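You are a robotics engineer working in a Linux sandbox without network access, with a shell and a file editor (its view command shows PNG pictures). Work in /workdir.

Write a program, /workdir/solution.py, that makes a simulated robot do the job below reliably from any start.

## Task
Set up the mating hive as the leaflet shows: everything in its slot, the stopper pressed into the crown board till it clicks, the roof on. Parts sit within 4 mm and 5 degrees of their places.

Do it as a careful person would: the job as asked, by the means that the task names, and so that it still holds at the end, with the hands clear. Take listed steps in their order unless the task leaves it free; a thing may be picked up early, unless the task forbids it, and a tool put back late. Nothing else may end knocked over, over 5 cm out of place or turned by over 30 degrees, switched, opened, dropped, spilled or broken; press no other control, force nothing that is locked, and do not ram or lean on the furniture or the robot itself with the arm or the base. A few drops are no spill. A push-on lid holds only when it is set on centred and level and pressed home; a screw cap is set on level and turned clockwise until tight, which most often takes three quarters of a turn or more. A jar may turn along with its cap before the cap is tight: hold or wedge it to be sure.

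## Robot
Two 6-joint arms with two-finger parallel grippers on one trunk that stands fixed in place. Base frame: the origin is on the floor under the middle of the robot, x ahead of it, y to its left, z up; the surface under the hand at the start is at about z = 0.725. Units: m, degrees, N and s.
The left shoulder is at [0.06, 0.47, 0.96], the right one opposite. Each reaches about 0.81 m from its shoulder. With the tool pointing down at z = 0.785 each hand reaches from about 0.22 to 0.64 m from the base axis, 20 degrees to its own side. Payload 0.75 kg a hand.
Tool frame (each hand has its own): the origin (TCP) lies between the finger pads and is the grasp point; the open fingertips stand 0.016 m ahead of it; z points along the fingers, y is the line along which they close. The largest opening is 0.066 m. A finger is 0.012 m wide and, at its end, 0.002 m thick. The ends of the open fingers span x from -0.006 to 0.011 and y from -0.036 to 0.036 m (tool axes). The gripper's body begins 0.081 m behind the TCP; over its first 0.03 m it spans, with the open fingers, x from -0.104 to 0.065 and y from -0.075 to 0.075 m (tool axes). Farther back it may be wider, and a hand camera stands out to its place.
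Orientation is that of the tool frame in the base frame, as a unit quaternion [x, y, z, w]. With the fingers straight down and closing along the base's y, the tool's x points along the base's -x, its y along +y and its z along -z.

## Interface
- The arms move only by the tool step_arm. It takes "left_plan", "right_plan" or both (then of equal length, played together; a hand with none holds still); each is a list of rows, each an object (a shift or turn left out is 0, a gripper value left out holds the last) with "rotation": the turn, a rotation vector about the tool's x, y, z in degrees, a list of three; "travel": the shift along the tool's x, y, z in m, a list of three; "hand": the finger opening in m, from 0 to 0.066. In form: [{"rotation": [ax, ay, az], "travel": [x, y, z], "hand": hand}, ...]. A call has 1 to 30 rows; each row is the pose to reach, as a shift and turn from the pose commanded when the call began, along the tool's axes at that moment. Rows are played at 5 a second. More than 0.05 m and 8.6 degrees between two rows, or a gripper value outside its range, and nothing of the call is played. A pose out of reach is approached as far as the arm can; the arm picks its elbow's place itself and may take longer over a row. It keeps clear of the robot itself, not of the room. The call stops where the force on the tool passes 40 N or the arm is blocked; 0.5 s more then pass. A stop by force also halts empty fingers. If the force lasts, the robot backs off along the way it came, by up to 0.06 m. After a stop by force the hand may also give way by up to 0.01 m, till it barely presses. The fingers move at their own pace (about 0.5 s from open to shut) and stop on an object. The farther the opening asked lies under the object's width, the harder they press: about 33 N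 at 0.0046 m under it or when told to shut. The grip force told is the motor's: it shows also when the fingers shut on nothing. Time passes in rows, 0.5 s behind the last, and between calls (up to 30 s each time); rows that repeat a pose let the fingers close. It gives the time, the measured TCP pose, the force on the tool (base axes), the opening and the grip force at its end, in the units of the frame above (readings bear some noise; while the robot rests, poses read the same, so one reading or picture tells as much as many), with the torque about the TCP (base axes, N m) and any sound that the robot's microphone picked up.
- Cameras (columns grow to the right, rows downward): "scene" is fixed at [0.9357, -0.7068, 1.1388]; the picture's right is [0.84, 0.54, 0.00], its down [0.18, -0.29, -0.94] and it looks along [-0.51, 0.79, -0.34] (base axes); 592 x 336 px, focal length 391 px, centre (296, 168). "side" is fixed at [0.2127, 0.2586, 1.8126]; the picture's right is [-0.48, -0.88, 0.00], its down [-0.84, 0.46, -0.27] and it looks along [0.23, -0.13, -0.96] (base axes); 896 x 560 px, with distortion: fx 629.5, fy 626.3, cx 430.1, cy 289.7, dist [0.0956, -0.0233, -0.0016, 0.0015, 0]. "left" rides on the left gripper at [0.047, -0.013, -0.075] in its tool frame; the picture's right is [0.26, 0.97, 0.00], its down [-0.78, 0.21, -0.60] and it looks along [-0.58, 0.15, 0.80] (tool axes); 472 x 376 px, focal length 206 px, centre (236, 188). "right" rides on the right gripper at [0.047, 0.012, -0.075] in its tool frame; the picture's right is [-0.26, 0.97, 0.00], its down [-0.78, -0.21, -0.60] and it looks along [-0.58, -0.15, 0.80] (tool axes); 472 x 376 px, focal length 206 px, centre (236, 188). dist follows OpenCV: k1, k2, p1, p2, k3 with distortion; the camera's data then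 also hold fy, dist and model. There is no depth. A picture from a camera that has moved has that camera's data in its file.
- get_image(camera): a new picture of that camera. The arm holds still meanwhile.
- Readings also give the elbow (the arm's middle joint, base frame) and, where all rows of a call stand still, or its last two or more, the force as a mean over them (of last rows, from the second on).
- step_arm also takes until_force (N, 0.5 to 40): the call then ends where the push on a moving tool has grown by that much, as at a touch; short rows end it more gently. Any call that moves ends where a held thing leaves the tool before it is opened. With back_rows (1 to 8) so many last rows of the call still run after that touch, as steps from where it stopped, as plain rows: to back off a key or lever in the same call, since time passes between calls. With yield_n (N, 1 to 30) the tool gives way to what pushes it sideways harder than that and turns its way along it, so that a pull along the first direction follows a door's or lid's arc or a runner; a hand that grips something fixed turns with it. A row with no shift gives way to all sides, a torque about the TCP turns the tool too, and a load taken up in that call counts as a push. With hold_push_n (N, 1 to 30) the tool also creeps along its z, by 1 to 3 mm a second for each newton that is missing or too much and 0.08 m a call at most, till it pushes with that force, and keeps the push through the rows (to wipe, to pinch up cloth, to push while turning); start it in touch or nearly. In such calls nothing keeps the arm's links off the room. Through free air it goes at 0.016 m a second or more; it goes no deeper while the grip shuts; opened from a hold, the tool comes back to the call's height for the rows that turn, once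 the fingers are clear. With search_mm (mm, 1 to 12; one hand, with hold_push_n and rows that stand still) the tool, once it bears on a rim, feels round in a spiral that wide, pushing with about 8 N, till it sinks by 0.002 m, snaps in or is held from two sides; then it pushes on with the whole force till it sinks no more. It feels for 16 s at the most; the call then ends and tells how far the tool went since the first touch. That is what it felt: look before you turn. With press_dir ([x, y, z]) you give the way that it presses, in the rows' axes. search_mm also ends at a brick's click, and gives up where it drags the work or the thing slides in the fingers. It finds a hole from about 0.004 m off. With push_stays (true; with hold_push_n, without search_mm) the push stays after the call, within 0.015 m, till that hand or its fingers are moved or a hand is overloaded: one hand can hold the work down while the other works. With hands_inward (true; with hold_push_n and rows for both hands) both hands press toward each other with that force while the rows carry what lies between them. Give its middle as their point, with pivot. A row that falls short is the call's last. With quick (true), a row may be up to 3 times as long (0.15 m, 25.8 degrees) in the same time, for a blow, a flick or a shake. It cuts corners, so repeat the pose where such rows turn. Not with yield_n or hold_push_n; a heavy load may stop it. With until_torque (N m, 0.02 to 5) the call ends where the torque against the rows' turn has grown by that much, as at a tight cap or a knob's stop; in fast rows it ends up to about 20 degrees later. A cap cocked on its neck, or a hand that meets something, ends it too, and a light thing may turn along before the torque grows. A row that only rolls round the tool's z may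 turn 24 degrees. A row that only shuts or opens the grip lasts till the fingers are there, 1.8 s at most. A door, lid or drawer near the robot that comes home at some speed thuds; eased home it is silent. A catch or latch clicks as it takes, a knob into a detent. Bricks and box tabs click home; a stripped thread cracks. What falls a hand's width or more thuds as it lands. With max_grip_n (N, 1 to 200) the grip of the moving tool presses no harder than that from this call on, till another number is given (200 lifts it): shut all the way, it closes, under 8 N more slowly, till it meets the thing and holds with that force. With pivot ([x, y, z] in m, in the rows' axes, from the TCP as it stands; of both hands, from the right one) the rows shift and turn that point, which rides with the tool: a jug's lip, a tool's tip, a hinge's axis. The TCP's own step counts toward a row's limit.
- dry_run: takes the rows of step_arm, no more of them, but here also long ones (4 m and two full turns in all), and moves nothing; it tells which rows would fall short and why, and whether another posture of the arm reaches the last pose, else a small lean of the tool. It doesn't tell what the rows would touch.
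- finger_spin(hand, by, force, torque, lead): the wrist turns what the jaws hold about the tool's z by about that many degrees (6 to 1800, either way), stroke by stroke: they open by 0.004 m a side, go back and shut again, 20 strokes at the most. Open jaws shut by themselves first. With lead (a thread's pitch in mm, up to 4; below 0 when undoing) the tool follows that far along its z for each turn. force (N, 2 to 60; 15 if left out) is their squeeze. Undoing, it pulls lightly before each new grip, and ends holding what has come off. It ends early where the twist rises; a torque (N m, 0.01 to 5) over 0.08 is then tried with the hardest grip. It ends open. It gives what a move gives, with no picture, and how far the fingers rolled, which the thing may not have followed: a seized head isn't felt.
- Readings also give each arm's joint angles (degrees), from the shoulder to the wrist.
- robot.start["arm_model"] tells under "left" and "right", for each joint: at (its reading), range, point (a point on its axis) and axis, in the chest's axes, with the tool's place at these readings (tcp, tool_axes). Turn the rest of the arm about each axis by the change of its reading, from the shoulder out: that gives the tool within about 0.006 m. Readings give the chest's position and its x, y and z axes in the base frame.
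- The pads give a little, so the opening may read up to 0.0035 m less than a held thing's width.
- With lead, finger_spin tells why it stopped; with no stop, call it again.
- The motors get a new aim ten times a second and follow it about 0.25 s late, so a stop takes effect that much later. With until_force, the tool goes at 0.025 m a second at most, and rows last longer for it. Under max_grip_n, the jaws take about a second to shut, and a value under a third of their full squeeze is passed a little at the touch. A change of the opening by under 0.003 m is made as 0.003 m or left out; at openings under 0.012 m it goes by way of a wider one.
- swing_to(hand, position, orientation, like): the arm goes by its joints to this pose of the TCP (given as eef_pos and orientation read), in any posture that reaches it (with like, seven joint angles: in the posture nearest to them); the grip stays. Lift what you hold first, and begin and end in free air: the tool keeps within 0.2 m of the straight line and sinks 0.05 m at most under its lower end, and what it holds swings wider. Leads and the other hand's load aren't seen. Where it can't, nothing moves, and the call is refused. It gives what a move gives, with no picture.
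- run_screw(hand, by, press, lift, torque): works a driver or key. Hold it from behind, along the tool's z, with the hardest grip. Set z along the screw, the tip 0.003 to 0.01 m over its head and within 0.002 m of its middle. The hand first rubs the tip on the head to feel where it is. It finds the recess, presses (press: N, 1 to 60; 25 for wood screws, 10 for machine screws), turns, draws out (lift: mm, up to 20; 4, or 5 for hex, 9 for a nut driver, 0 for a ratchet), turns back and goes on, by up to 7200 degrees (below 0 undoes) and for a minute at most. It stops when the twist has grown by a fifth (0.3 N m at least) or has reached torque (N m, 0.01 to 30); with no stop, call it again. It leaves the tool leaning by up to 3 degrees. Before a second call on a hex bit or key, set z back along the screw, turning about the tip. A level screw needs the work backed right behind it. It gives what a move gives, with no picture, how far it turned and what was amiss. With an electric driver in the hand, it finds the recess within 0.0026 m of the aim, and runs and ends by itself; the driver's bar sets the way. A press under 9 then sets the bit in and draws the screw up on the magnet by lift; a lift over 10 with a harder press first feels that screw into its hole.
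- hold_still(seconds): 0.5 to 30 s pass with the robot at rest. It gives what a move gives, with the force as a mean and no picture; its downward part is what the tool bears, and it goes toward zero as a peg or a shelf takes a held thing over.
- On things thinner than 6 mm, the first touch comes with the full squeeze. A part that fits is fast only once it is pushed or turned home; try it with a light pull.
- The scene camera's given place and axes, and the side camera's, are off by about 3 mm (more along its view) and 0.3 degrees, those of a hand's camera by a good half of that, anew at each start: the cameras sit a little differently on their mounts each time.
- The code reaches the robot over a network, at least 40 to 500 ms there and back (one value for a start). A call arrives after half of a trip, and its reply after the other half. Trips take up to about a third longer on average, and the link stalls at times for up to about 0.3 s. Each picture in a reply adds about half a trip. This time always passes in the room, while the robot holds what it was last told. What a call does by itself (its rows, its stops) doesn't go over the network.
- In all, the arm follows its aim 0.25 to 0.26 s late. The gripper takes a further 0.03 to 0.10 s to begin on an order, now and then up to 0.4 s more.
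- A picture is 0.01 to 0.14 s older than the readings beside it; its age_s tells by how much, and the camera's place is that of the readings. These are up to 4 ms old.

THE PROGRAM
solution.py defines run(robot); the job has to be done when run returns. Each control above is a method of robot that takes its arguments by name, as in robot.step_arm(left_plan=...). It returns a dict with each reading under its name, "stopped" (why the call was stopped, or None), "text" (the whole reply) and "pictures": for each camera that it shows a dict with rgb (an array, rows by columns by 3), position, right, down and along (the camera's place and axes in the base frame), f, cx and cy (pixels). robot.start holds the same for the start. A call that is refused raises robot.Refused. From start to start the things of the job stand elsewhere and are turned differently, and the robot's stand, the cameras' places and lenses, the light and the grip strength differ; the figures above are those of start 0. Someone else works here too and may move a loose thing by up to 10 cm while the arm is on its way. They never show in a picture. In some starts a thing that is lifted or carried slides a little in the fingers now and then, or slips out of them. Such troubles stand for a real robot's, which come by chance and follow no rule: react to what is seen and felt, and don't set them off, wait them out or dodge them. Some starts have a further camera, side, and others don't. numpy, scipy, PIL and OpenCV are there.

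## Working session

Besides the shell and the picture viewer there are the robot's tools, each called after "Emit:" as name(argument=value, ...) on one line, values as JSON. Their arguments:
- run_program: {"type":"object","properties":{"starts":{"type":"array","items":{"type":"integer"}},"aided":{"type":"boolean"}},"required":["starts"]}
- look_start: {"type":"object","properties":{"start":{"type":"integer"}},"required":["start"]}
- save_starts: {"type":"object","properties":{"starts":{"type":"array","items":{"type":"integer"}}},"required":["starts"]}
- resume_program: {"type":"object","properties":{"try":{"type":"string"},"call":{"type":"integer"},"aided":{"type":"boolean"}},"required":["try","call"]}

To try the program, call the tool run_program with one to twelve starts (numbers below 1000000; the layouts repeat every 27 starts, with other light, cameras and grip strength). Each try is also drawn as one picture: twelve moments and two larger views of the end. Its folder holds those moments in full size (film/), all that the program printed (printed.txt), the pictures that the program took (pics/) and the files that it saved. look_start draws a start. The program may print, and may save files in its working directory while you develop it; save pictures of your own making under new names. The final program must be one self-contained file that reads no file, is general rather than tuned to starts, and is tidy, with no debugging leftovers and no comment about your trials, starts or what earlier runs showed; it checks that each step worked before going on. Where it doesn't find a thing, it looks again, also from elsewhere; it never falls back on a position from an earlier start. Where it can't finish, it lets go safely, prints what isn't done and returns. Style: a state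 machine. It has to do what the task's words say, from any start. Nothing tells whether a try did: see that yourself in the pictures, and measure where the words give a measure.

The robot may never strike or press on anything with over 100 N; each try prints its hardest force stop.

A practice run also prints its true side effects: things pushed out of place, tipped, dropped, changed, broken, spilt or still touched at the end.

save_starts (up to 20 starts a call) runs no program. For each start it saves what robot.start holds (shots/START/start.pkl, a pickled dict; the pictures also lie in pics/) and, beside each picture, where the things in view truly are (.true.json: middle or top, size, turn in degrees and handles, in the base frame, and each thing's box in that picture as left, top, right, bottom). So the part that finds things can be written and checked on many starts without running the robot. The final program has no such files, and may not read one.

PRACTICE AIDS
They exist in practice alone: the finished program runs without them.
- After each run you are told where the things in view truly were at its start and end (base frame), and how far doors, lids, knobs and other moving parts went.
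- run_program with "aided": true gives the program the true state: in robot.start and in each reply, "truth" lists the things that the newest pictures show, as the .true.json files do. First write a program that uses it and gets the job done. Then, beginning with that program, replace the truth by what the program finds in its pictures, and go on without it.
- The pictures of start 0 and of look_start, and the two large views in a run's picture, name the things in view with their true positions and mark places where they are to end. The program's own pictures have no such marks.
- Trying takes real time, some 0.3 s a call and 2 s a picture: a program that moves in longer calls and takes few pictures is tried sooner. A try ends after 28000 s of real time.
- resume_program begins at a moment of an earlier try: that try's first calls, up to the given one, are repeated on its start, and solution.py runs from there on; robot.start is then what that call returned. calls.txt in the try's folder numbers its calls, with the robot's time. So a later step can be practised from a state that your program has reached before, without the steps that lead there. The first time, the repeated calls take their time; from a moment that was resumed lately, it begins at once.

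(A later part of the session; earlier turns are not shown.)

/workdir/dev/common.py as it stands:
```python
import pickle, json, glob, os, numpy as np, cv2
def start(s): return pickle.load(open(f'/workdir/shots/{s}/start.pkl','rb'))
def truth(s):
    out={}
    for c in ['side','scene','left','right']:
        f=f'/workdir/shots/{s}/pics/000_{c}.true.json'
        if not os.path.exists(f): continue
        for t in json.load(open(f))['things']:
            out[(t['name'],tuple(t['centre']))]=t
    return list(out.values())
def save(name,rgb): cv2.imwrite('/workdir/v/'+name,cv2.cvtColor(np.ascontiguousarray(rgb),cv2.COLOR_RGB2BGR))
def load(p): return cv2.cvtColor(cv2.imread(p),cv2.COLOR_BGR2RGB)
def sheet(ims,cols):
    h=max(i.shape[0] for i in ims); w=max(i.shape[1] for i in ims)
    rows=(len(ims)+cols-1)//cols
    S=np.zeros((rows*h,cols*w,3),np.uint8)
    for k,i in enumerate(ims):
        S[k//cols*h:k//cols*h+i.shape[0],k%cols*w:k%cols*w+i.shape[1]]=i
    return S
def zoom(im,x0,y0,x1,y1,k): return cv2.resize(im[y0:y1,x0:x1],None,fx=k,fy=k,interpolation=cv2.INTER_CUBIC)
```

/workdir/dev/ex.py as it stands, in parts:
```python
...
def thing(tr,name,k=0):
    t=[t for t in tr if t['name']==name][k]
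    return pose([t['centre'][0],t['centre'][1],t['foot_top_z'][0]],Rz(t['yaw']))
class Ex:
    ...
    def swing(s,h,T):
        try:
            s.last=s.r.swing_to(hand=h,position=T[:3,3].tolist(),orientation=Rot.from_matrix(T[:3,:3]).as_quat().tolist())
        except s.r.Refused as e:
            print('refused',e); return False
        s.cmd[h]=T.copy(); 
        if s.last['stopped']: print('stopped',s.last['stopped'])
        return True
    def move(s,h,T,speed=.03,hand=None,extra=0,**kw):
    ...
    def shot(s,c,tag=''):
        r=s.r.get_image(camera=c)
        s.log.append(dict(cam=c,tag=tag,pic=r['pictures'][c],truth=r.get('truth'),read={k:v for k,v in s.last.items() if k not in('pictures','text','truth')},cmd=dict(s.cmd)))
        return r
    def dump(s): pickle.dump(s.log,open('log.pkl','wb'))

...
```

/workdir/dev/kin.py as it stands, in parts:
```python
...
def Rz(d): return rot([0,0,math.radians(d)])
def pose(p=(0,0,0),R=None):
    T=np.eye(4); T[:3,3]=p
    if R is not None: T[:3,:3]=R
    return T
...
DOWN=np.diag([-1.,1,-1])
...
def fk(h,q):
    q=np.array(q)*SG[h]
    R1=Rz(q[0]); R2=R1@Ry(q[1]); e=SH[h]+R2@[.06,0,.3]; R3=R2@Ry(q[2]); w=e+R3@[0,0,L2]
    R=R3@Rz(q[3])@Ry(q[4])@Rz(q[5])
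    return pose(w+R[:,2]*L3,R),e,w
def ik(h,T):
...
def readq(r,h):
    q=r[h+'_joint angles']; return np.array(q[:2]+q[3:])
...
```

```bash
cd /workdir; cat dev/vis.py dev/meas2.py; cat dev/m2.py; cat solution.py
```

```text
from kin import *
import cv2
# colour of each material seen on top faces and on side faces
COLOURS = {
    "table": ((85, 89, 97), (85, 89, 97)),
    "yellow": ((218, 198, 88), (145, 118, 30)),
    "pine": ((190, 172, 140), (135, 104, 68)),
    "ply": ((200, 165, 120), (120, 85, 50)),
    "beech": ((190, 148, 108), (110, 72, 42)),
    "walnut": ((150, 112, 85), (95, 62, 42)),
    "cream": ((240, 225, 185), (175, 145, 100)),
    "comb": ((170, 115, 45), (150, 100, 40)),
    "cork": ((215, 175, 125), (130, 90, 55)),
    "white": ((232, 232, 230), (160, 155, 145)),
    "fondant": ((150, 150, 128), (150, 150, 128)),
    "green": ((95, 175, 115), (45, 100, 50)),
    "red": ((190, 62, 62), (125, 36, 34)),
    "teal": ((75, 138, 150), (24, 60, 58)),
    "dark": ((48, 44, 42), (45, 40, 35)),
    "hole": ((75, 72, 72), (75, 72, 72)),
}
MAT = {name: i for i, name in enumerate(COLOURS)}

def features(rgb):
    c = np.log(np.asarray(rgb, np.float32) + 12)
    r, g, b = c[..., 0], c[..., 1], c[..., 2]
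    return np.stack([(r + g) * 0.3, (r - g) * 1.2, b - (r + g) / 2], -1)

LOOK = features(np.array(list(COLOURS.values())))

def unit(v):
    v = np.asarray(v, float)
    return v / (np.linalg.norm(v, axis=-1, keepdims=True) + 1e-12)

def apply(T, P):
    return np.asarray(P) @ T[:3, :3].T + T[:3, 3]

class Shape:
    """A solid of boxes (x0, x1, y0, y1, z0, z1, material) and upright cones
    (r0, r1, z0, z1, material), given in mm, with points along its edges."""
    def __init__(self, boxes, cones=(), step=2.5):
        b = np.array([x[:6] for x in boxes], float).reshape(-1, 3, 2) / 1000
        self.lo, self.hi = b.min(2), b.max(2)
        self.mat = np.array([MAT[x[6]] for x in boxes], int)
        self.cones = [(*np.array(c[:4]) / 1000, MAT[c[4]]) for c in cones]
        points, ways, self.ids = [], [], []
        axes = np.eye(3)
        for k,(lo, hi) in enumerate(zip(self.lo, self.hi)):
            for a in range(3):
                n = int((hi[a] - lo[a]) * 1000 / step + .5)
                u, v = axes[(a + 1) % 3], axes[(a + 2) % 3]
                for corner in (0 * u, u, v, u + v):
                    f = corner + np.outer((np.arange(n) + .5) / max(n, 1), axes[a])
                    p = lo + (hi - lo) * f
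                    q = np.sort([self.filling(p + 2e-5 * w) for w in (u + v, u - v, v - u, -u - v)], 0)
                    count = (q > 0).sum(0)
                    keep = (count % 2 == 1) | ((count == 2) & (q[2] != q[3]))
                    points.append(p[keep])
                    ways.append(np.tile(axes[a], (keep.sum(), 1)))
                    self.ids.append(np.c_[np.full(keep.sum(),k),f[keep]])
        for r0, r1, z0, z1, _ in self.cones:
            a = np.arange(36) * math.pi / 18
            for r, z in ((r0, z0), (r1, z1)):
                points.append(np.c_[r * np.cos(a), r * np.sin(a), np.full(36, z)])
                ways.append(np.c_[-np.sin(a), np.cos(a), np.zeros(36)])
                self.ids.append(np.c_[np.full(36,-1),np.zeros((36,3))])
        points, ways = np.vstack(points), np.vstack(ways)
        _, first = np.unique(points.round(4), axis=0, return_index=True)
        first.sort()
        self.points, self.ways = points[first], ways[first]
        self.ids=np.vstack(self.ids)[first]
        self.low, self.high = self.points.min(0), self.points.max(0)

    def filling(self, p):
        inside = np.all((p[:, None] > self.lo) & (p[:, None] < self.hi), 2)
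        return (inside * self.mat).max(1, initial=0)

    def cast(self, o, d):
        """Distance, material and normal where the unit rays d from o first hit."""
        t, mat, normal = np.full(len(d), np.inf), np.zeros(len(d), int), np.zeros((len(d), 3))
        r = 1 / np.where(np.abs(d) < 1e-9, 1e-9, d)
        a, b = (self.low - 1e-3 - o) * r, (self.high + 1e-3 - o) * r
        near = np.flatnonzero(np.maximum(np.minimum(a, b).max(1), 0) < np.maximum(a, b).min(1))
        if len(self.lo) and len(near):
            rn = r[near].astype(np.float32)
            ends = [((self.lo[:, k] - o[k]).astype(np.float32) * rn[:, k, None], (self.hi[:, k] - o[k]).astype(np.float32) * rn[:, k, None]) for k in range(3)]
            enter = [np.minimum(*e) for e in ends]
            first = np.maximum(np.maximum(enter[0], enter[1]), enter[2])
            last = np.minimum(np.minimum(np.maximum(*ends[0]), np.maximum(*ends[1])), np.maximum(*ends[2]))
            first = np.where((first < last) & (first > 0), first, np.inf)
            k, rows = first.argmin(1), np.arange(len(near))
            axis = np.argmax([e[rows, k] for e in enter], 0)
            t[near], mat[near] = first[rows, k], self.mat[k]
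            normal[near, axis] = -np.sign(d[near, axis])
        for r0, r1, z0, z1, m in self.cones:
            k = (r1 - r0) / (z1 - z0)
            ro = r0 + k * (o[2] - z0)
            A = d[:, 0] ** 2 + d[:, 1] ** 2 - (k * d[:, 2]) ** 2
            B = d[:, :2] @ o[:2] - ro * k * d[:, 2]
            root = B * B - A * (o[:2] @ o[:2] - ro * ro)
            wall = (-B - np.sqrt(np.maximum(root, 0))) / np.where(np.abs(A) < 1e-9, 1e-9, A)
            p = o + d * wall[:, None]
            hits = [(wall, (root > 0) & (p[:, 2] > z0) & (p[:, 2] < z1), unit(p * [1, 1, 0]))]
            for rad, z, s in ((r0, z0, -1), (r1, z1, 1)):
                cap = (z - o[2]) * r[:, 2]
                hits.append((cap, np.linalg.norm(o[:2] + d[:, :2] * cap[:, None], axis=1) < rad, np.tile([0, 0, s], (len(d), 1))))
            for dist, ok, n in hits:
                ok = ok & (dist > 0) & (dist < t)
                t[ok], mat[ok], normal[ok] = dist[ok], m, n[ok]
        return t, mat, normal

class Node:
    """A frame in the scene graph: a thing, a hand or a camera."""
    def __init__(self, name, T, shape=None, parent=None):
        self.name, self.T, self.shape, self.parent = name, T, shape, parent
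    @property
    def world(self):
        return self.T if self.parent is None else self.parent.world @ self.T
    def put(self, world):
        self.T = world if self.parent is None else inv(self.parent.world) @ world
    def attach(self, parent):
        world = self.world
        self.parent = parent
        self.put(world)
    def rides_on(self, other):
        return self is other or (self.parent is not None and self.parent.rides_on(other))

class Picture:
    def __init__(self, data, camera, hidden=None):
        self.rgb, self.camera = data["rgb"], camera
        self.f = np.array([data["f"], data.get("fy", data["f"])])
        self.c = np.array([data["cx"], data["cy"]]) - 0.5
        self.dist = data.get("dist")
        self.size = np.array(self.rgb.shape[1::-1])
        self.soft = cv2.GaussianBlur(self.rgb.astype(np.float32), (0, 0), 0.6)
        self.feat = features(self.soft)
        self.hidden = np.zeros(self.rgb.shape[:2], bool) if hidden is None else hidden

    def project(self, P):
        Q = apply(inv(self.camera.world), P)
        u = Q[..., :2] / np.maximum(Q[..., 2:], 1e-3)
        if self.dist is not None:
            k1, k2, p1, p2 = self.dist[:4]
            x, y = u[..., 0], u[..., 1]
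            r2 = np.minimum(x * x + y * y, 2)
            g = 1 + k1 * r2 + k2 * r2 * r2
            u = np.stack([x * g + 2 * p1 * x * y + p2 * (r2 + 2 * x * x), y * g + p1 * (r2 + 2 * y * y) + 2 * p2 * x * y], -1)
        return u * self.f + self.c

    def shows(self, uv, border=2):
        ok = np.all((uv >= border) & (uv <= self.size - 1 - border), -1)
        at = np.clip(np.rint(uv), 0, self.size - 1).astype(int)
        return ok & ~self.hidden[at[..., 1], at[..., 0]]

    @staticmethod
    def sample(image, uv):
        uv = uv.astype(np.float32)
        return cv2.remap(image, uv[..., 0], uv[..., 1], cv2.INTER_LINEAR, borderMode=cv2.BORDER_REPLICATE)

def cast(things, o, d):
    t, mat, normal = np.full(len(d), np.inf), np.zeros(len(d), int), np.tile([0., 0, 1], (len(d), 1))
    for thing in things:
        T = thing.world
        tt, m, n = thing.shape.cast((o - T[:3, 3]) @ T[:3, :3], d @ T[:3, :3])
        nearer = tt < t
        t[nearer], mat[nearer], normal[nearer] = tt[nearer], m[nearer], n[nearer] @ T[:3, :3].T
    return t, mat, normal

def colour_fit(seen, expected):
    """1 where the hue and saturation seen agree with those expected, falling to 0."""
    c, e = seen[..., 1:], expected[..., 1:]
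    s = np.clip((c * e).sum(-1) / ((e * e).sum(-1) + 1e-6), 0.55, 1.35)
    off = ((c - s[..., None] * e) ** 2).sum(-1)
    return 1 / (1 + (off / (0.02 + 0.03 * (e * e).sum(-1))) ** 2)

class Outline:
    """The visible edge points of one thing in one picture, with the look of both sides."""
    def __init__(self, pic, thing, scene, most=500):
        self.pic, self.thing = pic, thing
        T, C = thing.world, pic.camera.world
        P, W = apply(T, thing.shape.points), thing.shape.ways @ T[:3, :3].T
        uv = pic.project(P)
        i = np.flatnonzero(pic.shows(uv) & ((P - C[:3, 3]) @ C[:3, 2] > 0.02))
        ray = P[i] - C[:3, 3]
        far = np.linalg.norm(ray, axis=1)
        ray = unit(ray)
        seen = cast(scene, C[:3, 3], ray)[0] > far - 4e-4
        i, ray, far = i[seen], ray[seen], far[seen]
        across = unit(np.cross(ray, W[i]))
        along = pic.project(P[i] + W[i] * 1e-3) - uv[i]
        n = unit(along[:, ::-1] * [-1, 1])
        across *= np.sign(((pic.project(P[i] + across * 1e-3) - uv[i]) * n).sum(1))[:, None]
        sides = []
        for s in (1, -1):
            t, mat, normal = cast(scene, C[:3, 3], unit(ray + across * s * 1.2 / pic.f[0]))
            up = np.clip(normal[:, 2:], 0, 1)
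            sides.append((LOOK[mat, 0] * up + LOOK[mat, 1] * (1 - up), mat, normal, t))
        (a, ma, na, ta), (b, mb, nb, tb) = sides
        step = np.linalg.norm(a - b, axis=1)
        turned = (np.abs((na * nb).sum(1)) < 0.5) | (np.abs(np.minimum(ta, 9) - np.minimum(tb, 9)) > 0.015)
        length = np.minimum(np.linalg.norm(along, axis=1) * 2.5, 3) / 3
        weight = np.where(step > 0.12, np.minimum(step / 0.5, 1), 0.25 * turned) * length
        k = np.flatnonzero(weight > 0.04)
        stride = max(1, len(k) / most)
        k = k[(np.arange(int(len(k) / stride)) * stride).astype(int)]
        self.index, self.points, self.ways = i[k], thing.shape.points[i[k]], thing.shape.ways[i[k]]
        self.n, self.weight = n[k], weight[k] * stride
        self.a, self.b = a[k], b[k]
        self.known = np.c_[ma[k] > 0, mb[k] > 0]
        self.signed = step[k] > 0.12

    def profile(self, reach, pitch=1.0):
        """How well each place along each point's normal looks like that edge."""
        self.world = apply(self.thing.world, self.points)
        self.uv = self.pic.project(self.world)
        gap = int(round(1 / pitch))
        count = int(math.ceil(reach / pitch))
        t = np.arange(-count - 2 * gap, count + 2 * gap + 1) * pitch
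        at = self.uv[:, None] + t[:, None] * self.n[:, None]
        F = Picture.sample(self.pic.feat, at)
        I = Picture.sample(self.pic.soft, at)
        cut = lambda X, k: X[:, (2 + k) * gap:X.shape[1] - (2 - k) * gap]
        D = cut(F, 1) - cut(F, -1)
        size = np.linalg.norm(D, axis=-1)
        agree = (D * unit(self.a - self.b)[:, None]).sum(-1) / (size + 1e-6)
        agree = np.where(self.signed[:, None], np.clip(agree, 0, 1), 0.8)
        score = agree * size * size / (size * size + 0.006)
        for k, look, known in ((2, self.a, self.known[:, 0]), (-2, self.b, self.known[:, 1])):
            floor = np.where(known, 0.15, 0.5)[:, None]
            score *= floor + (1 - floor) * colour_fit(cut(F, k), look[:, None])
        slope = np.linalg.norm(cut(I, 1) - cut(I, -1), axis=-1)
        peak = np.zeros(slope.shape, bool)
        peak[:, 1:-1] = (slope[:, 1:-1] >= slope[:, :-2]) & (slope[:, 1:-1] > slope[:, 2:])
        shift = np.zeros_like(slope)
        bend = slope[:, :-2] - 2 * slope[:, 1:-1] + slope[:, 2:]
        shift[:, 1:-1] = np.clip(0.5 * (slope[:, :-2] - slope[:, 2:]) / np.minimum(bend, -1e-6), -.5, .5)
        shown = self.pic.shows(at, 1)
        return score * peak * cut(shown, 2) * cut(shown, -2), cut(t[None], 0) + shift * pitch

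    def jacobian(self, free):
        """Pixels along the normals for one standard deviation of each free coordinate."""
        grad = np.stack([((self.pic.project(self.world + e * 1e-4) - self.uv) * self.n).sum(1) for e in np.eye(3)], 1) * 1e4
        J = []
        for node, spread in free.items():
            sign = self.thing.rides_on(node) - self.pic.camera.rides_on(node)
            T = node.world
            J.append(sign * np.c_[grad @ T[:3, :3], np.cross(self.world - T[:3, 3], grad) @ T[:3, :3]] @ spread)
        return np.hstack(J)

def spread(x, y, z, rx, ry, rz):
    """Standard deviations of a pose in its own axes, from mm and degrees."""
    return np.diag([x / 1000, y / 1000, z / 1000, *np.radians([rx, ry, rz])])

class Fit:
    """Moves the free nodes so that the things' edges fall on those in the pictures."""
    TRUST = 0.25

    def __init__(self, pics, things, scene, free, tries=3):
        self.pics, self.things, self.scene, self.free = pics, things, scene, free
        self.start = {node: node.T.copy() for node in free}
        self.rng = np.random.default_rng(0)
        self.z = np.zeros(6 * len(free))
        self.cov = np.eye(len(self.z))
        self.draw()
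        best = None
        for z in self.guesses(tries):
            self.set(z)
            self.draw()
            self.refine((4, 2.5, 1.5))
            self.draw()
            self.refine((1.5, 1.0))
            merit = self.merit()
            if best is None or merit > best[0]:
                best = merit, self.z
        self.set(best[1])
        self.draw()
        self.refine((1.2, 0.9, 0.8))
        self.merit()

    def set(self, z):
        self.z = z
        for k, (node, s) in enumerate(self.free.items()):
            x = s @ z[6 * k:6 * k + 6]
            node.T = self.start[node] @ pose(x[:3], rot(x[3:]))

    def draw(self, most=400):
        lines = [Outline(p, t, self.scene, most) for p in self.pics for t in self.things]
        self.lines = [o for o in lines if len(o.points)]

    def gather(self, reach, pitch=1.0):
        score, at = (np.vstack(x) for x in zip(*(o.profile(reach, pitch) for o in self.lines)))
        J = np.vstack([o.jacobian(self.free) for o in self.lines])
        return score, at, J, np.concatenate([o.weight for o in self.lines])

    def guesses(self, tries, draws=500):
        if not self.lines or not tries:
            return [self.z]
        J = self.gather(1)[2]
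        wander = np.linalg.norm(J, axis=1)
        reach = int(np.clip(2.5 * np.percentile(wander, 80) + 2, 4, 60))
        score, at, J, w = self.gather(reach)
        odds = (score ** 2 * w[:, None] * np.exp(-0.5 * (at / (1.5 * wander[:, None] + 1)) ** 2)).ravel()
        if odds.sum() <= 0:
            return [self.z]
        Z = [self.z[None]]
        for k in (2, 3, 4, 6):
            pick = self.rng.choice(len(odds), (draws, k), p=odds / odds.sum())
            A = J[pick // score.shape[1]]
            gain = np.linalg.solve(A @ A.transpose(0, 2, 1) + np.eye(k) * 0.7, at.ravel()[pick][..., None])
            Z.append((A * gain).sum(1))
        Z = np.vstack(Z)
        some = self.rng.permutation(len(w))[:250]
        J, score, at, w = J[some], score[some], at[some], w[some] * len(w) / len(some)
        rows = np.arange(len(w))
        for width, keep in ((2.5, 60), (1.8, 60), (1.2, 60)):
            kernel = np.exp(-0.5 * ((np.arange(score.shape[1])[:, None] - np.arange(score.shape[1])) / width) ** 2)
            near = score[:, None, :] * kernel.astype(np.float32)
            table, source = near.max(2), near.argmax(2)
            where = np.clip(np.rint(Z @ J.T) + reach, 0, 2 * reach).astype(int)
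            value = table[rows, where] * w
            order = np.argsort(0.5 * (Z * Z).sum(1) - self.TRUST * value.sum(1))[:keep]
            goal = at[rows, source[rows, where[order]]]
            WJ = value[order][:, :, None] * J * self.TRUST / width
            Z = np.linalg.solve(WJ.transpose(0, 2, 1) @ J + np.eye(J.shape[1]), (WJ * goal[:, :, None]).sum(1)[..., None])[..., 0]
        out = []
        for z in Z:
            if all(np.sqrt(np.average((J @ (z - y)) ** 2, weights=w)) > 2.5 for y in out):
                out.append(z)
        return out[:tries]

    def matches(self, width):
        score, at, J, w = self.gather(2.5 * width + 1, 0.5 if width < 2 else 1.0)
        near = score * np.exp(-0.5 * (at / width) ** 2)
        rows, k = np.arange(len(w)), near.argmax(1)
        return near[rows, k], at[rows, k], J, w

    def refine(self, widths):
        for width in widths if self.lines else ():
            value, goal, J, w = self.matches(width)
            WJ = J * (value * w * self.TRUST / (0.5 * width) ** 2)[:, None]
            self.cov = np.linalg.inv(WJ.T @ J + np.eye(len(self.z)))
            self.set(self.z + self.cov @ (WJ.T @ goal - self.z))

    def merit(self):
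        """Sets amount (edge length that matches) and share (of what should be seen) per thing."""
        self.amount = {t: 0.0 for t in self.things}
        total = dict(self.amount)
        if self.lines:
            value, _, _, w = self.matches(1.0)
            for o, v in zip(self.lines, np.split(value, np.cumsum([len(o.points) for o in self.lines]))):
                self.amount[o.thing] += v @ o.weight
                total[o.thing] += o.weight.sum()
        self.share = {t: self.amount[t] / (total[t] + 1) for t in self.things}
        return self.TRUST * (sum(self.amount.values()) - 0.25 * sum(total.values())) - 0.5 * self.z @ self.z
from common import *; from vis import *; from ex import thing, CAM
from meas import fmask, LOG
np.set_printoptions(precision=2,suppress=True,linewidth=200)
def mk(l):
    c=l['cam']
    if c in CAM:
        hand=Node('hand',readT(l['read'],c)); cam=Node('cam',CAM[c].copy(),parent=hand)
        hand.T=camT(l['pic'])@inv(inv(hand.T)@camT(l['pic']))
        p=Picture(l['pic'],cam,fmask(c)>0); p.node=hand
    else:
        cam=Node('cam',camT(l['pic'])); p=Picture(l['pic'],cam); p.node=cam
    p.l=l; p.T0=p.node.T.copy(); return p
def overlay(p,things,scene=None,k=2,crop=None,col=(255,0,255)):
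    im=cv2.resize(p.rgb,None,fx=k,fy=k,interpolation=cv2.INTER_CUBIC)
    for t in things:
        o=Outline(p,t,scene or things,5000); uv=p.project(apply(t.world,o.points))
        for q in ((uv+.5)*k-.5): cv2.circle(im,(int(q[0]*8),int(q[1]*8)),5,col,-1,cv2.LINE_AA,3)
    if crop is not None: im=im[int(crop[1]*k):int(crop[3]*k),int(crop[0]*k):int(crop[2]*k)]
    return im
def mkshape(model,p,step=1.5):
    r=model(p); return Shape(*r,step=step) if isinstance(r,tuple) else Shape(r,step=step)
def bundle(model,p,free,views,widths=(2,1.5,1.5,1,1,.8,.8),sig=.5):
    """views: (pic,node)"""
    for width in widths:
        S=mkshape(model,p); n=len(free)
        def pts(q,ids):
            r=model(q); r=r[0] if isinstance(r,tuple) else r
            b=np.array([x[:6] for x in r],float).reshape(-1,3,2)/1000; lo,hi=b.min(2),b.max(2); k=ids[:,0].astype(int)
            return (lo[k]+(hi[k]-lo[k])*ids[:,1:])*(k>=0)[:,None]
        dP=[(pts({**p,k:p[k]+.001},S.ids)-pts(p,S.ids))/.001 for k in free]
        H=np.zeros((n+6*len(views),)*2); g=np.zeros(len(H)); sp=spread(10,10,10,3,3,3)
        for j,(pic,nd) in enumerate(views):
            nd.shape=S; o=Outline(pic,nd,[nd],5000)
            if not len(o.points): continue
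            sc,at=o.profile(2.5*width+1,.5); near=sc*np.exp(-.5*(at/width)**2); k=near.argmax(1); r=np.arange(len(k)); v=near[r,k]*o.weight; goal=at[r,k]
            J=np.c_[np.array([((pic.project(o.world+d[o.index]@nd.world[:3,:3].T*.1)-o.uv)*o.n).sum(1)*10 for d in dP]).T.reshape(len(k),n),o.jacobian({pic.node:sp})]
            ii=np.r_[np.arange(n),n+6*j+np.arange(6)]; H[np.ix_(ii,ii)]+=J.T@(J*v[:,None]); g[ii]+=J.T@(goal*v)
        H+=np.diag(np.r_[np.full(n,sig),np.ones(6*len(views))]); d=np.linalg.solve(H,g)
        for k,x in zip(free,d): p[k]+=x
        for j,(pic,nd) in enumerate(views):
            x=sp@d[n+6*j:n+6*j+6]; pic.node.T=pic.node.T@pose(x[:3],rot(x[3:]))
    sd=np.sqrt(np.diag(np.linalg.inv(H)))[:n]
    print(', '.join('%s=%.2f(%.2f)'%(k,p[k],s) for k,s in zip(free,sd)))
    return p
def hive(p):
    L,W,H,t,l,zl,zn,fl=[p[k] for k in 'L W H t l zl zn fl'.split()]
    a,b=L-t,W-t; B=[]; w='pine'
    for s in (1,-1):
        B+=[(-L,L,s*b,s*W,0,H,'yellow'),(s*a,s*L,-b,b,0,H,'yellow'),(s*p['a2'],s*a,-b,b,0,zl,w)]
        B+=[(-p['a2'],p['g0'],s*l,s*b,0,zn,w),(p['g1'],p['a2'],s*l,s*b,0,zl,w),(p['r0'],p['r1'],s*p['ry'],s*l,0,p['rz'],w)]
        e=[-p['a2']]+[p['n0']+k*p['dn']+u*p['nw']/2 for k in range(4) for u in (-1,1)]+[p['g0']]
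        B+=[(e[2*k],e[2*k+1],s*l,s*b,zn,zl,w) for k in range(5)]
        c=p['pc']
        B+=[(c+s*p['pi'],c+s*p['po'],-W,-p['pg'],p['pz'],p['ph'],w),(c+s*p['pl'],c+s*p['po'],-p['pg'],-p['pf'],p['pz'],p['ph'],w)]
    B+=[(-p['a2'],p['a2'],-l,l,0,fl,w),(c-p['pw'],c+p['pw'],-W,-p['pd'],p['p0'],p['pz'],w),(c-p['ew'],c+p['ew'],-W,-W-.1,p['e0'],p['e1'],'dark')]
    return B
HP=dict(L=119,W=66,H=118,t=5,l=53,zl=110,zn=100,fl=10,a2=106,g0=44,g1=51,r0=51,r1=56,ry=49,rz=96,n0=-86,dn=35,nw=22,pc=-36,pi=27,po=33,pg=73,pl=20,pf=77,pz=8,ph=40,pw=36,pd=88,p0=0,ew=16,e0=10,e1=20)
def hiveW(l): return thing(l['truth'],'mating hive')@pose([0,.011,0])
def err(p):
    D=inv(p.T0)@p.node.T; return np.r_[D[:3,3]*1000,np.degrees(rv(D[:3,:3]))]
from meas2 import *
HP.update(W=66,H=118,t=6,l=52,zl=112,zn=102,fl=12,a2=105,g0=43,g1=49,r0=49,r1=54,ry=47,rz=100,n0=-85,dn=35,nw=20,pc=-40,pi=26,po=32,pg=71,pl=19,pf=75,pz=12,ph=44,pw=36,pd=88,p0=6,ew=16,e0=14,e1=24)
A=[l for l in pickle.load(open('../runs/004_start8/log.pkl','rb')) if l['cam']=='left']
def do(model,P,free,ls,W,sp=(5,5,5,2,2,4),th=20,rounds=2):
    for r in range(rounds):
        S=mkshape(model,P); V=[]
        for l in ls:
            p=mk(l); n=Node('x',W(l),S); f=Fit([p],[n],[n],{p.node:spread(*sp)},5)
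            if r==rounds-1: print('  ',l['tag'],round(f.amount[n]),round(f.share[n],2),err(p))
            if f.amount[n]>th: V.append((p,n))
        bundle(model,P,free,V)
    return V
def crop(p,n,k=4,w=110,h=100,at=None):
    c=p.project(apply(n.world,(n.shape.low+n.shape.high)/2 if at is None else at)); x=int(np.clip(c[0]-w/2,0,472-w)); y=int(np.clip(c[1]-h/2,0,376-h))
    return overlay(p,[n],k=k,crop=(x,y,x+w,y+h))
ims=[]
V=do(hive,HP,'pc pi po pg pl pf pz ph pw p0 ew e0 e1'.split(),[A[4],A[6],A[13]]+LOG(6)[:11]+[LOG(5)[14]],hiveW)
ims+=[crop(p,n,3,150,133,[-.04,-.07,.025]) for p,n in V[3:7]]
M=LOG(5)
def by(tag): return [l for l in M if l['tag'].startswith(tag)]
def T_(l,name):
    return thing(l['truth'] if any(t['name']==name for t in l['truth']) else truth(20),name)
def slide(p):
    return [(-25,25,0,p['t'],0,p['h'],'red'),(-p['tw'],p['tw'],-p['td'],0,p['t0'],p['t1'],'red')]+[(k*p['gp']-p['gw'],k*p['gp']+p['gw'],-.05,p['t']+.05,p['g0'],p['g1'],'dark') for k in range(-3,4)]
SP=dict(t=3,h=52,tw=7,td=19,t0=42,t1=56,gp=4.5,gw=1,g0=4,g1=15)
def slideW(l):
    t=[t for t in truth(20) if t['name']=='entrance slide'][0]
    return pose([t['centre'][0],t['centre'][1],.725],Rz(t['yaw']))@pose([0,.022,0],Rx(64))
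V=do(slide,SP,list(SP),by('entrance')+[M[36]],slideW,(8,8,8,3,3,4),5,3)
ims+=[crop(p,n) for p,n in V[:4]]
def stopper(p): return [],[(p['r0'],p['r1'],0,22,'cork')]
def holder(p): return [(-32.5,32.5,-40,40,0,p['h'],'beech')]+[(s*p['a'],s*p['b'],-p['l'],p['l'],p['h'],32,'beech') for s in(1,-1)]
KP=dict(h=12,a=3,b=9,l=38)
V=do(holder,KP,list(KP),by('slideh'),lambda l:T_(l,'slide holder'))
ims+=[crop(p,n,2.5,180,160) for p,n in V[:4]]
def feeder(p):
    t=p['t']; h=p['h']
    return [(s*(24.5-t),s*24.5,-51,51,0,h,'white') for s in(1,-1)]+[(-24.5+t,24.5-t,s*(51-t),s*51,0,h,'white') for s in(1,-1)]+[(-24.5+t,24.5-t,-p['b'],p['b'],p['b0'],h,'white'),(-24.5+t,24.5-t,-51+t,51-t,0,p['f'],'fondant')]
FP=dict(t=3,h=97,b=4,b0=85,f=60)
V=do(feeder,FP,list(FP),by('fond'),lambda l:T_(l,'fondant feeder'))
ims+=[crop(p,n,2,225,200) for p,n in V[:4]]
def crown(p): return [(-112,112,-59,59,0,p['t'],'ply')]+[(s*p['a'],s*p['b'],-p['w'],p['w'],p['t'],23,'beech') for s in(1,-1)],[(11,11,p['t'],p['t']+.05,'hole')]
CP=dict(t=6,a=40,b=90,w=7)
V=do(crown,CP,list(CP),by('crown'),lambda l:T_(l,'crown board'))
ims+=[crop(p,n,1.5,300,266) for p,n in V[:4]]
def roof(p): return [(-127,127,-74,74,0,p['t'],'teal'),(-p['a'],p['a'],-p['w'],p['w'],p['t'],66,'beech')]
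RP=dict(t=44,a=45,w=9)
V=do(roof,RP,list(RP),by('hiveroof')+[M[18]],lambda l:T_(l,'hive roof'))
ims+=[crop(p,n,1.5,300,266) for p,n in V[:4]]
save('a.png',sheet(ims[:12],4)); save('b.png',sheet(ims[12:],4))
import sys; sys.path.insert(0,'/workdir/dev')
from ex import *
def run(robot):
    e=Ex(robot); tr=robot.start['truth']; h='left'
    def st(tag):
        r=e.shot('scene',tag); e.shot(h,tag)
        t=[t for t in r['truth'] if t['name']=='mating hive'][0]
        print(tag,t['centre'],t['yaw'],t['tilt'],t['foot_top_z'],'w',e.last[h+'_width'],e.last[h+'_grasp_force'],e.last[h+'_ft_force'],e.last[h+'_moment'],(e.at(h)-e.cmd[h])[:3,3].round(4))
    H=thing(tr,'mating hive')
    e.swing('right',pose([.3,-.6,1.05],DOWN))
    G=H@pose([0,.011+.0595,.118-.035],DOWN)
    U=pose([0,0,.1])@G
    e.swing(h,U); st('above')
    e.move(h,G,speed=.02,extra=2); st('down')
    e.grip(h,0); st('grip')
    e.move(h,pose([0,0,.02])@G,speed=.005,extra=2); st('lift2')
    e.move(h,pose([0,0,.06])@G,speed=.005,extra=2); st('lift6')
    e.move(h,pose([0,0,.15])@G,speed=.01,extra=2); st('lift15')
    c=H[:3,3]
    N=pose(c+[.06,.04,0])@pose(R=Rz(45))@pose(-c)@G
    e.move(h,pose([0,0,.15])@N,speed=.01,extra=2); st('turned')
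    e.move(h,N,speed=.01,extra=2); st('set')
    e.grip(h,.066); st('open')
    e.move(h,pose([0,0,.15])@N,extra=2); st('up')
    e.dump()
```

```bash
cd /workdir; cat dev/meas.py | head -40; python -c "
import sys; sys.path.insert(0,'dev')
from common import *
for s in range(27):
    t=[t for t in truth(s) if t['name']=='mating hive'][0]; print(s,t['centre'],t['yaw'])
s=start(0); print({k:v for k,v in s['pictures']['right'].items() if k!='rgb'})
"
```

```text
"""measuring tool: gradient-only edge fit of parametric box models"""
from common import *; from kin import *; from ex import thing
from scipy.optimize import least_squares
from scipy.ndimage import map_coordinates
np.set_printoptions(precision=2,suppress=True,linewidth=200)
def edges(B,step=2.):
    B=np.array([b[:6] for b in B],float); lo=np.minimum(B[:,0::2],B[:,1::2]); hi=np.maximum(B[:,0::2],B[:,1::2])
    idx=[]
    for k in range(len(B)):
        for a in range(3):
            n=max(1,int((hi[k,a]-lo[k,a])/step))
            for s in range(4):
                for t in (np.arange(n)+.5)/n:
                    f=np.zeros(3); f[a]=t; f[(a+1)%3]=s&1; f[(a+2)%3]=s>>1
                    idx.append((k,a,*f))
    return np.array(idx)
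def lohi(B):
    B=np.array([b[:6] for b in B],float); return np.minimum(B[:,0::2],B[:,1::2]),np.maximum(B[:,0::2],B[:,1::2])
def pts(B,idx):
    lo,hi=lohi(B); k=idx[:,0].astype(int); return lo[k]+(hi[k]-lo[k])*idx[:,2:]
def real(B,idx):
    lo,hi=lohi(B); P=pts(B,idx); a=idx[:,1].astype(int); E=np.eye(3); mats=[b[6] for b in B]; m=np.array([sorted(set(mats)).index(x)+1 for x in mats])
    q=[]
    for s1,s2 in ((1,1),(1,-1),(-1,-1),(-1,1)):
        Q=P+.02*(s1*E[(a+1)%3]+s2*E[(a+2)%3])
        q.append((np.all((Q[:,None]>lo)&(Q[:,None]<hi),2)*m).max(1))
    q=np.array(q).T; n=(q>0).sum(1)
    two=(n==2)&(np.sort(q,1)[:,2]!=np.sort(q,1)[:,3])
    ok=(n==1)|(n==3)|two
    _,u=np.unique(P.round(3),axis=0,return_index=True); un=np.zeros(len(P),bool); un[u]=1
    return idx[ok&un]
def vis(B,P,o):
    lo,hi=lohi(B); d=P-o; d[np.abs(d)<1e-9]=1e-9
    t1=(lo[None]-o)/d[:,None]; t2=(hi[None]-o)/d[:,None]
    tn=np.minimum(t1,t2).max(2); tf=np.maximum(t1,t2).min(2)
    L=np.linalg.norm(d,axis=1)[:,None]
    return ~np.any((tf-tn>.05/L)&(tn<1-.3/L)&(tf>0),1)
def proj(pic,X,P):
    Q=P@X[:3,:3].T+X[:3,3]; z=np.maximum(Q[:,2],1); u=Q[:,:2]/z[:,None]
    if 'dist' in pic:
0 [0.519, 0.141, 0.784] -179.0
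1 [0.547, -0.004, 0.784] 111.0
2 [0.464, 0.133, 0.784] -85.0
3 [0.402, 0.096, 0.784] -3.0
4 [0.39, 0.046, 0.784] -74.0
5 [0.501, 0.044, 0.784] -90.0
6 [0.354, 0.055, 0.784] 28.0
7 [0.401, 0.02, 0.784] 174.0
8 [0.374, 0.144, 0.784] -161.0
9 [0.47, 0.098, 0.784] -89.0
10 [0.378, 0.063, 0.784] 86.0
11 [0.448, 0.038, 0.784] -107.0
12 [0.531, 0.07, 0.784] 8.0
13 [0.356, 0.075, 0.784] -93.0
14 [0.471, -0.036, 0.784] -88.0
15 [0.462, 0.028, 0.784] 178.0
16 [0.454, 0.155, 0.784] -82.0
17 [0.373, -0.035, 0.784] -170.0
18 [0.338, 0.108, 0.784] -150.0
19 [0.389, 0.005, 0.784] -13.0
20 [0.401, 0.111, 0.784] -88.0
21 [0.45, -0.002, 0.784] 57.0
22 [0.482, 0.089, 0.784] 36.0
23 [0.412, -0.015, 0.784] -98.0
24 [0.427, 0.01, 0.784] 0.0
25 [0.399, 0.02, 0.784] -174.0
26 [0.496, -0.024, 0.784] 88.0
{'position': array([ 0.2893, -0.0928,  1.1231]), 'right': array([ 0.252 ,  0.9675, -0.0149]), 'down': array([ 0.7825, -0.1948,  0.5914]), 'along': array([ 0.5693, -0.1607, -0.8062]), 'f': 205.7, 'cx': 236.0, 'cy': 188.0, 'age_s': 0.03}
```

```bash
cd /workdir; cat > solution.py <<'EOF'
import sys; sys.path.insert(0,'/workdir/dev')
from ex import *
def run(robot):
    e=Ex(robot); tr=robot.start['truth']; h='right'
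    H=thing(tr,'mating hive')@pose([0,.011,0])
    e.swing('left',pose([.25,.55,1.05],DOWN))
    T=H@pose([-.02,-.03,.185],Rz(90)@DOWN)
    print(ik(h,T))
    e.swing(h,pose([0,0,.06])@T); e.move(h,T,extra=2)
    q0=ik(h,T)[0]
    for j,amp in enumerate((2,2,2,5,3,6)):
        for a in (.1,.2,.35,.5,.75,1,.9,.8,.65,.5,.25,0,-.5,-1,-.5,0):
            q=q0.copy(); q[j]+=a*amp
            e.move(h,fk(h,q)[0],extra=1); e.shot(h,'%d %.2f'%(j,a*amp))
            print(j,round(a*amp,2),(readq(e.last,h)-q0).round(1),e.last[h+'_ft_force'])
    e.dump()
EOF
```

```text
(no output)
```

Emit:
run_program(starts=[19], aided=true)

```text
start 19: the program ran to its end; ended at 164 s after 195 calls; force stops 0; side effects: none; picture: runs/008_start19/film.png
truly, at the start (base frame, m): mating hive middle [0.389, 0.005, 0.784], turned -13.0 degrees; fondant feeder middle [0.337, -0.197, 0.773], turned -84.0 degrees; comb frame middle [0.504, -0.181, 0.781], turned -93.0 degrees; comb frame middle [0.502, -0.225, 0.781], turned -93.0 degrees; comb frame middle [0.5, -0.269, 0.781], turned -93.0 degrees; comb frame middle [0.498, -0.313, 0.781], turned -93.0 degrees; queen excluder middle [0.496, -0.353, 0.786], turned -93.0 degrees; entrance slide middle [0.514, -0.42, 0.73], turned 157.0 degrees; crown board middle [0.464, 0.268, 0.736], turned -92.0 degrees; hive roof middle [0.294, 0.303, 0.758], turned -97.0 degrees; stopper middle [0.327, -0.472, 0.736], turned -54.0 degrees; slide holder middle [0.31, -0.3, 0.741], turned 0.0 degrees; frame holder middle [0.5, -0.265, 0.738], turned -93.0 degrees
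truly, at the end (base frame, m): mating hive middle [0.389, 0.005, 0.784], turned -13.0 degrees; fondant feeder middle [0.337, -0.197, 0.773], turned -84.0 degrees; comb frame middle [0.504, -0.181, 0.781], turned -93.0 degrees; comb frame middle [0.502, -0.225, 0.781], turned -93.0 degrees; comb frame middle [0.5, -0.269, 0.781], turned -93.0 degrees; comb frame middle [0.498, -0.313, 0.781], turned -93.0 degrees; queen excluder middle [0.496, -0.353, 0.786], turned -93.0 degrees; entrance slide middle [0.514, -0.42, 0.73], turned 157.0 degrees; crown board middle [0.464, 0.268, 0.736], turned -92.0 degrees; hive roof middle [0.294, 0.303, 0.758], turned -97.0 degrees; stopper middle [0.327, -0.472, 0.736], turned -54.0 degrees; frame holder middle [0.5, -0.265, 0.738], turned -93.0 degrees; leaflet middle [0.678, 0.074, 0.858], turned -88.0 degrees; slide holder middle [0.31, -0.3, 0.741], turned 0.0 degrees
 3.7, 0.5]
3 1.75 [0.  0.9 0.3 1.7 0.2 0. ] [-2.5, -5.8, -0.6]
3 2.5 [ 0.   0.9  0.3  2.4 -0.   0. ] [2.7, 2.7, 1.9]
3 3.75 [ 0.   0.9  0.4  3.6 -0.   0. ] [-1.2, -2.6, -0.4]
3 5 [0.  0.9 0.2 4.8 0.3 0. ] [-2.6, -1.3, -0.4]
3 4.5 [ 0.   0.9  0.2  4.7 -0.   0. ] [2.4, 3.1, 0.8]
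3 4.0 [0.  0.9 0.2 4.2 0.2 0. ] [0.5, 0.9, 0.7]
3 3.25 [ 0.   0.9  0.4  3.4 -0.2  0. ] [2.1, 3.8, 0.8]
3 2.5 [ 0.   0.9  0.3  2.5 -0.   0. ] [1.9, 4.0, 2.0]
3 1.25 [ 0.   0.9  0.4  1.5 -0.2  0. ] [2.2, 2.9, 0.5]
3 0 [ 0.   0.9  0.4  0.2 -0.1  0. ] [0.7, -0.5, 0.1]
3 -2.5 [ 0.   0.9  0.3 -2.5  0.1  0.1] [-1.3, -3.7, -0.9]
3 -5 [ 0.   0.9  0.3 -4.6  0.1 -0.1] [2.1, 3.1, 0.9]
3 -2.5 [ 0.   0.9  0.3 -2.8  0.1 -0.1] [-1.1, -3.2, -0.2]
3 0 [ 0.   1.   0.3 -0.3  0.1  0.1] [-2.5, -4.7, -1.3]
4 0.3 [ 0.   1.   0.3 -0.1  0.2  0.1] [-0.7, -1.3, 0.3]
4 0.6 [ 0.   1.   0.5 -0.1  0.2  0.1] [3.0, 5.0, 0.7]
4 1.05 [ 0.   1.   0.5 -0.1  1.1  0.1] [-3.0, -3.8, -0.2]
4 1.5 [ 0.   1.   0.5 -0.1  1.5  0.1] [-2.8, -4.2, -1.1]
4 2.25 [ 0.   1.   0.5 -0.1  2.3  0.1] [-2.8, -4.3, -1.1]
4 3 [ 0.   1.   0.4 -0.1  2.4  0.1] [1.8, 3.2, 0.9]
4 2.7 [ 0.   1.   0.4 -0.1  2.6  0.1] [-1.8, -2.0, -0.8]
4 2.4 [0.  1.  0.4 0.  2.6 0.1] [-0.9, -1.8, -0.6]
4 1.95 [ 0.   1.   0.4 -0.1  2.1  0.1] [-0.9, 0.2, 0.2]
4 1.5 [0.  1.  0.2 0.  1.6 0.1] [2.4, 4.0, 1.1]
4 0.75 [ 0.   1.   0.2 -0.1  0.8  0.1] [1.9, 2.7, 1.2]
4 0 [ 0.   1.   0.3  0.1 -0.   0.1] [1.4, 3.5, 1.2]
4 -1.5 [ 0.   1.   0.3 -0.1 -0.8  0.1] [-3.5, -6.0, -0.3]
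4 -3 [ 0.   1.   0.2  0.  -2.9  0.1] [1.4, 1.1, 0.5]
4 -1.5 [ 0.   1.   0.2  0.  -1.9  0.1] [2.5, 2.9, 0.0]
4 0 [ 0.   1.   0.3  0.  -0.3  0.1] [1.7, 0.5, -0.1]
5 0.6 [ 0.   1.   0.3  0.  -0.   0.5] [-2.5, -2.8, -0.5]
5 1.2 [ 0.   1.1  0.2 -0.1  0.1  1.1] [1.4, 2.5, 0.5]
5 2.1 [ 0.   1.1  0.3 -0.1 -0.1  2. ] [1.5, 2.5, 1.0]
5 3.0 [ 0.   1.   0.3 -0.2  0.2  2.8] [-1.4, -3.2, -0.3]
5 4.5 [ 0.   1.1  0.3  0.  -0.   4. ] [0.6, 1.9, 0.3]
5 6 [ 0.   1.1  0.3  0.  -0.1  5.8] [2.0, 2.2, 0.7]
5 5.4 [0.  1.1 0.1 0.  0.3 5.5] [-1.8, -4.4, -0.2]
5 4.8 [ 0.   1.1  0.1 -0.1 -0.   5.3] [2.7, 3.0, 1.6]
5 3.9 [0.  1.1 0.2 0.  0.1 3.9] [3.1, 3.5, 1.2]
5 3.0 [0.  1.1 0.  0.  0.2 3.1] [3.4, 3.7, 1.7]
5 1.5 [ 0.   1.1  0.  -0.1  0.2  1.8] [-1.0, -1.3, -0.7]
5 0 [ 0.   1.1  0.6  0.  -0.3  0.1] [0.4, 0.2, 0.2]
5 -3.0 [ 0.   1.1  0.6 -0.1 -0.3 -3. ] [0.1, 0.3, -0.3]
5 -6 [ 0.   1.1  0.6  0.  -0.3 -6. ] [-0.1, 0.9, -0.1]
5 -3.0 [ 0.   1.1  0.6  0.  -0.3 -3.1] [-0.4, -0.4, -0.5]
5 0 [ 0.   1.1  0.6 -0.1 -0.2 -0.2] [0.2, -0.6, 0.5]
```

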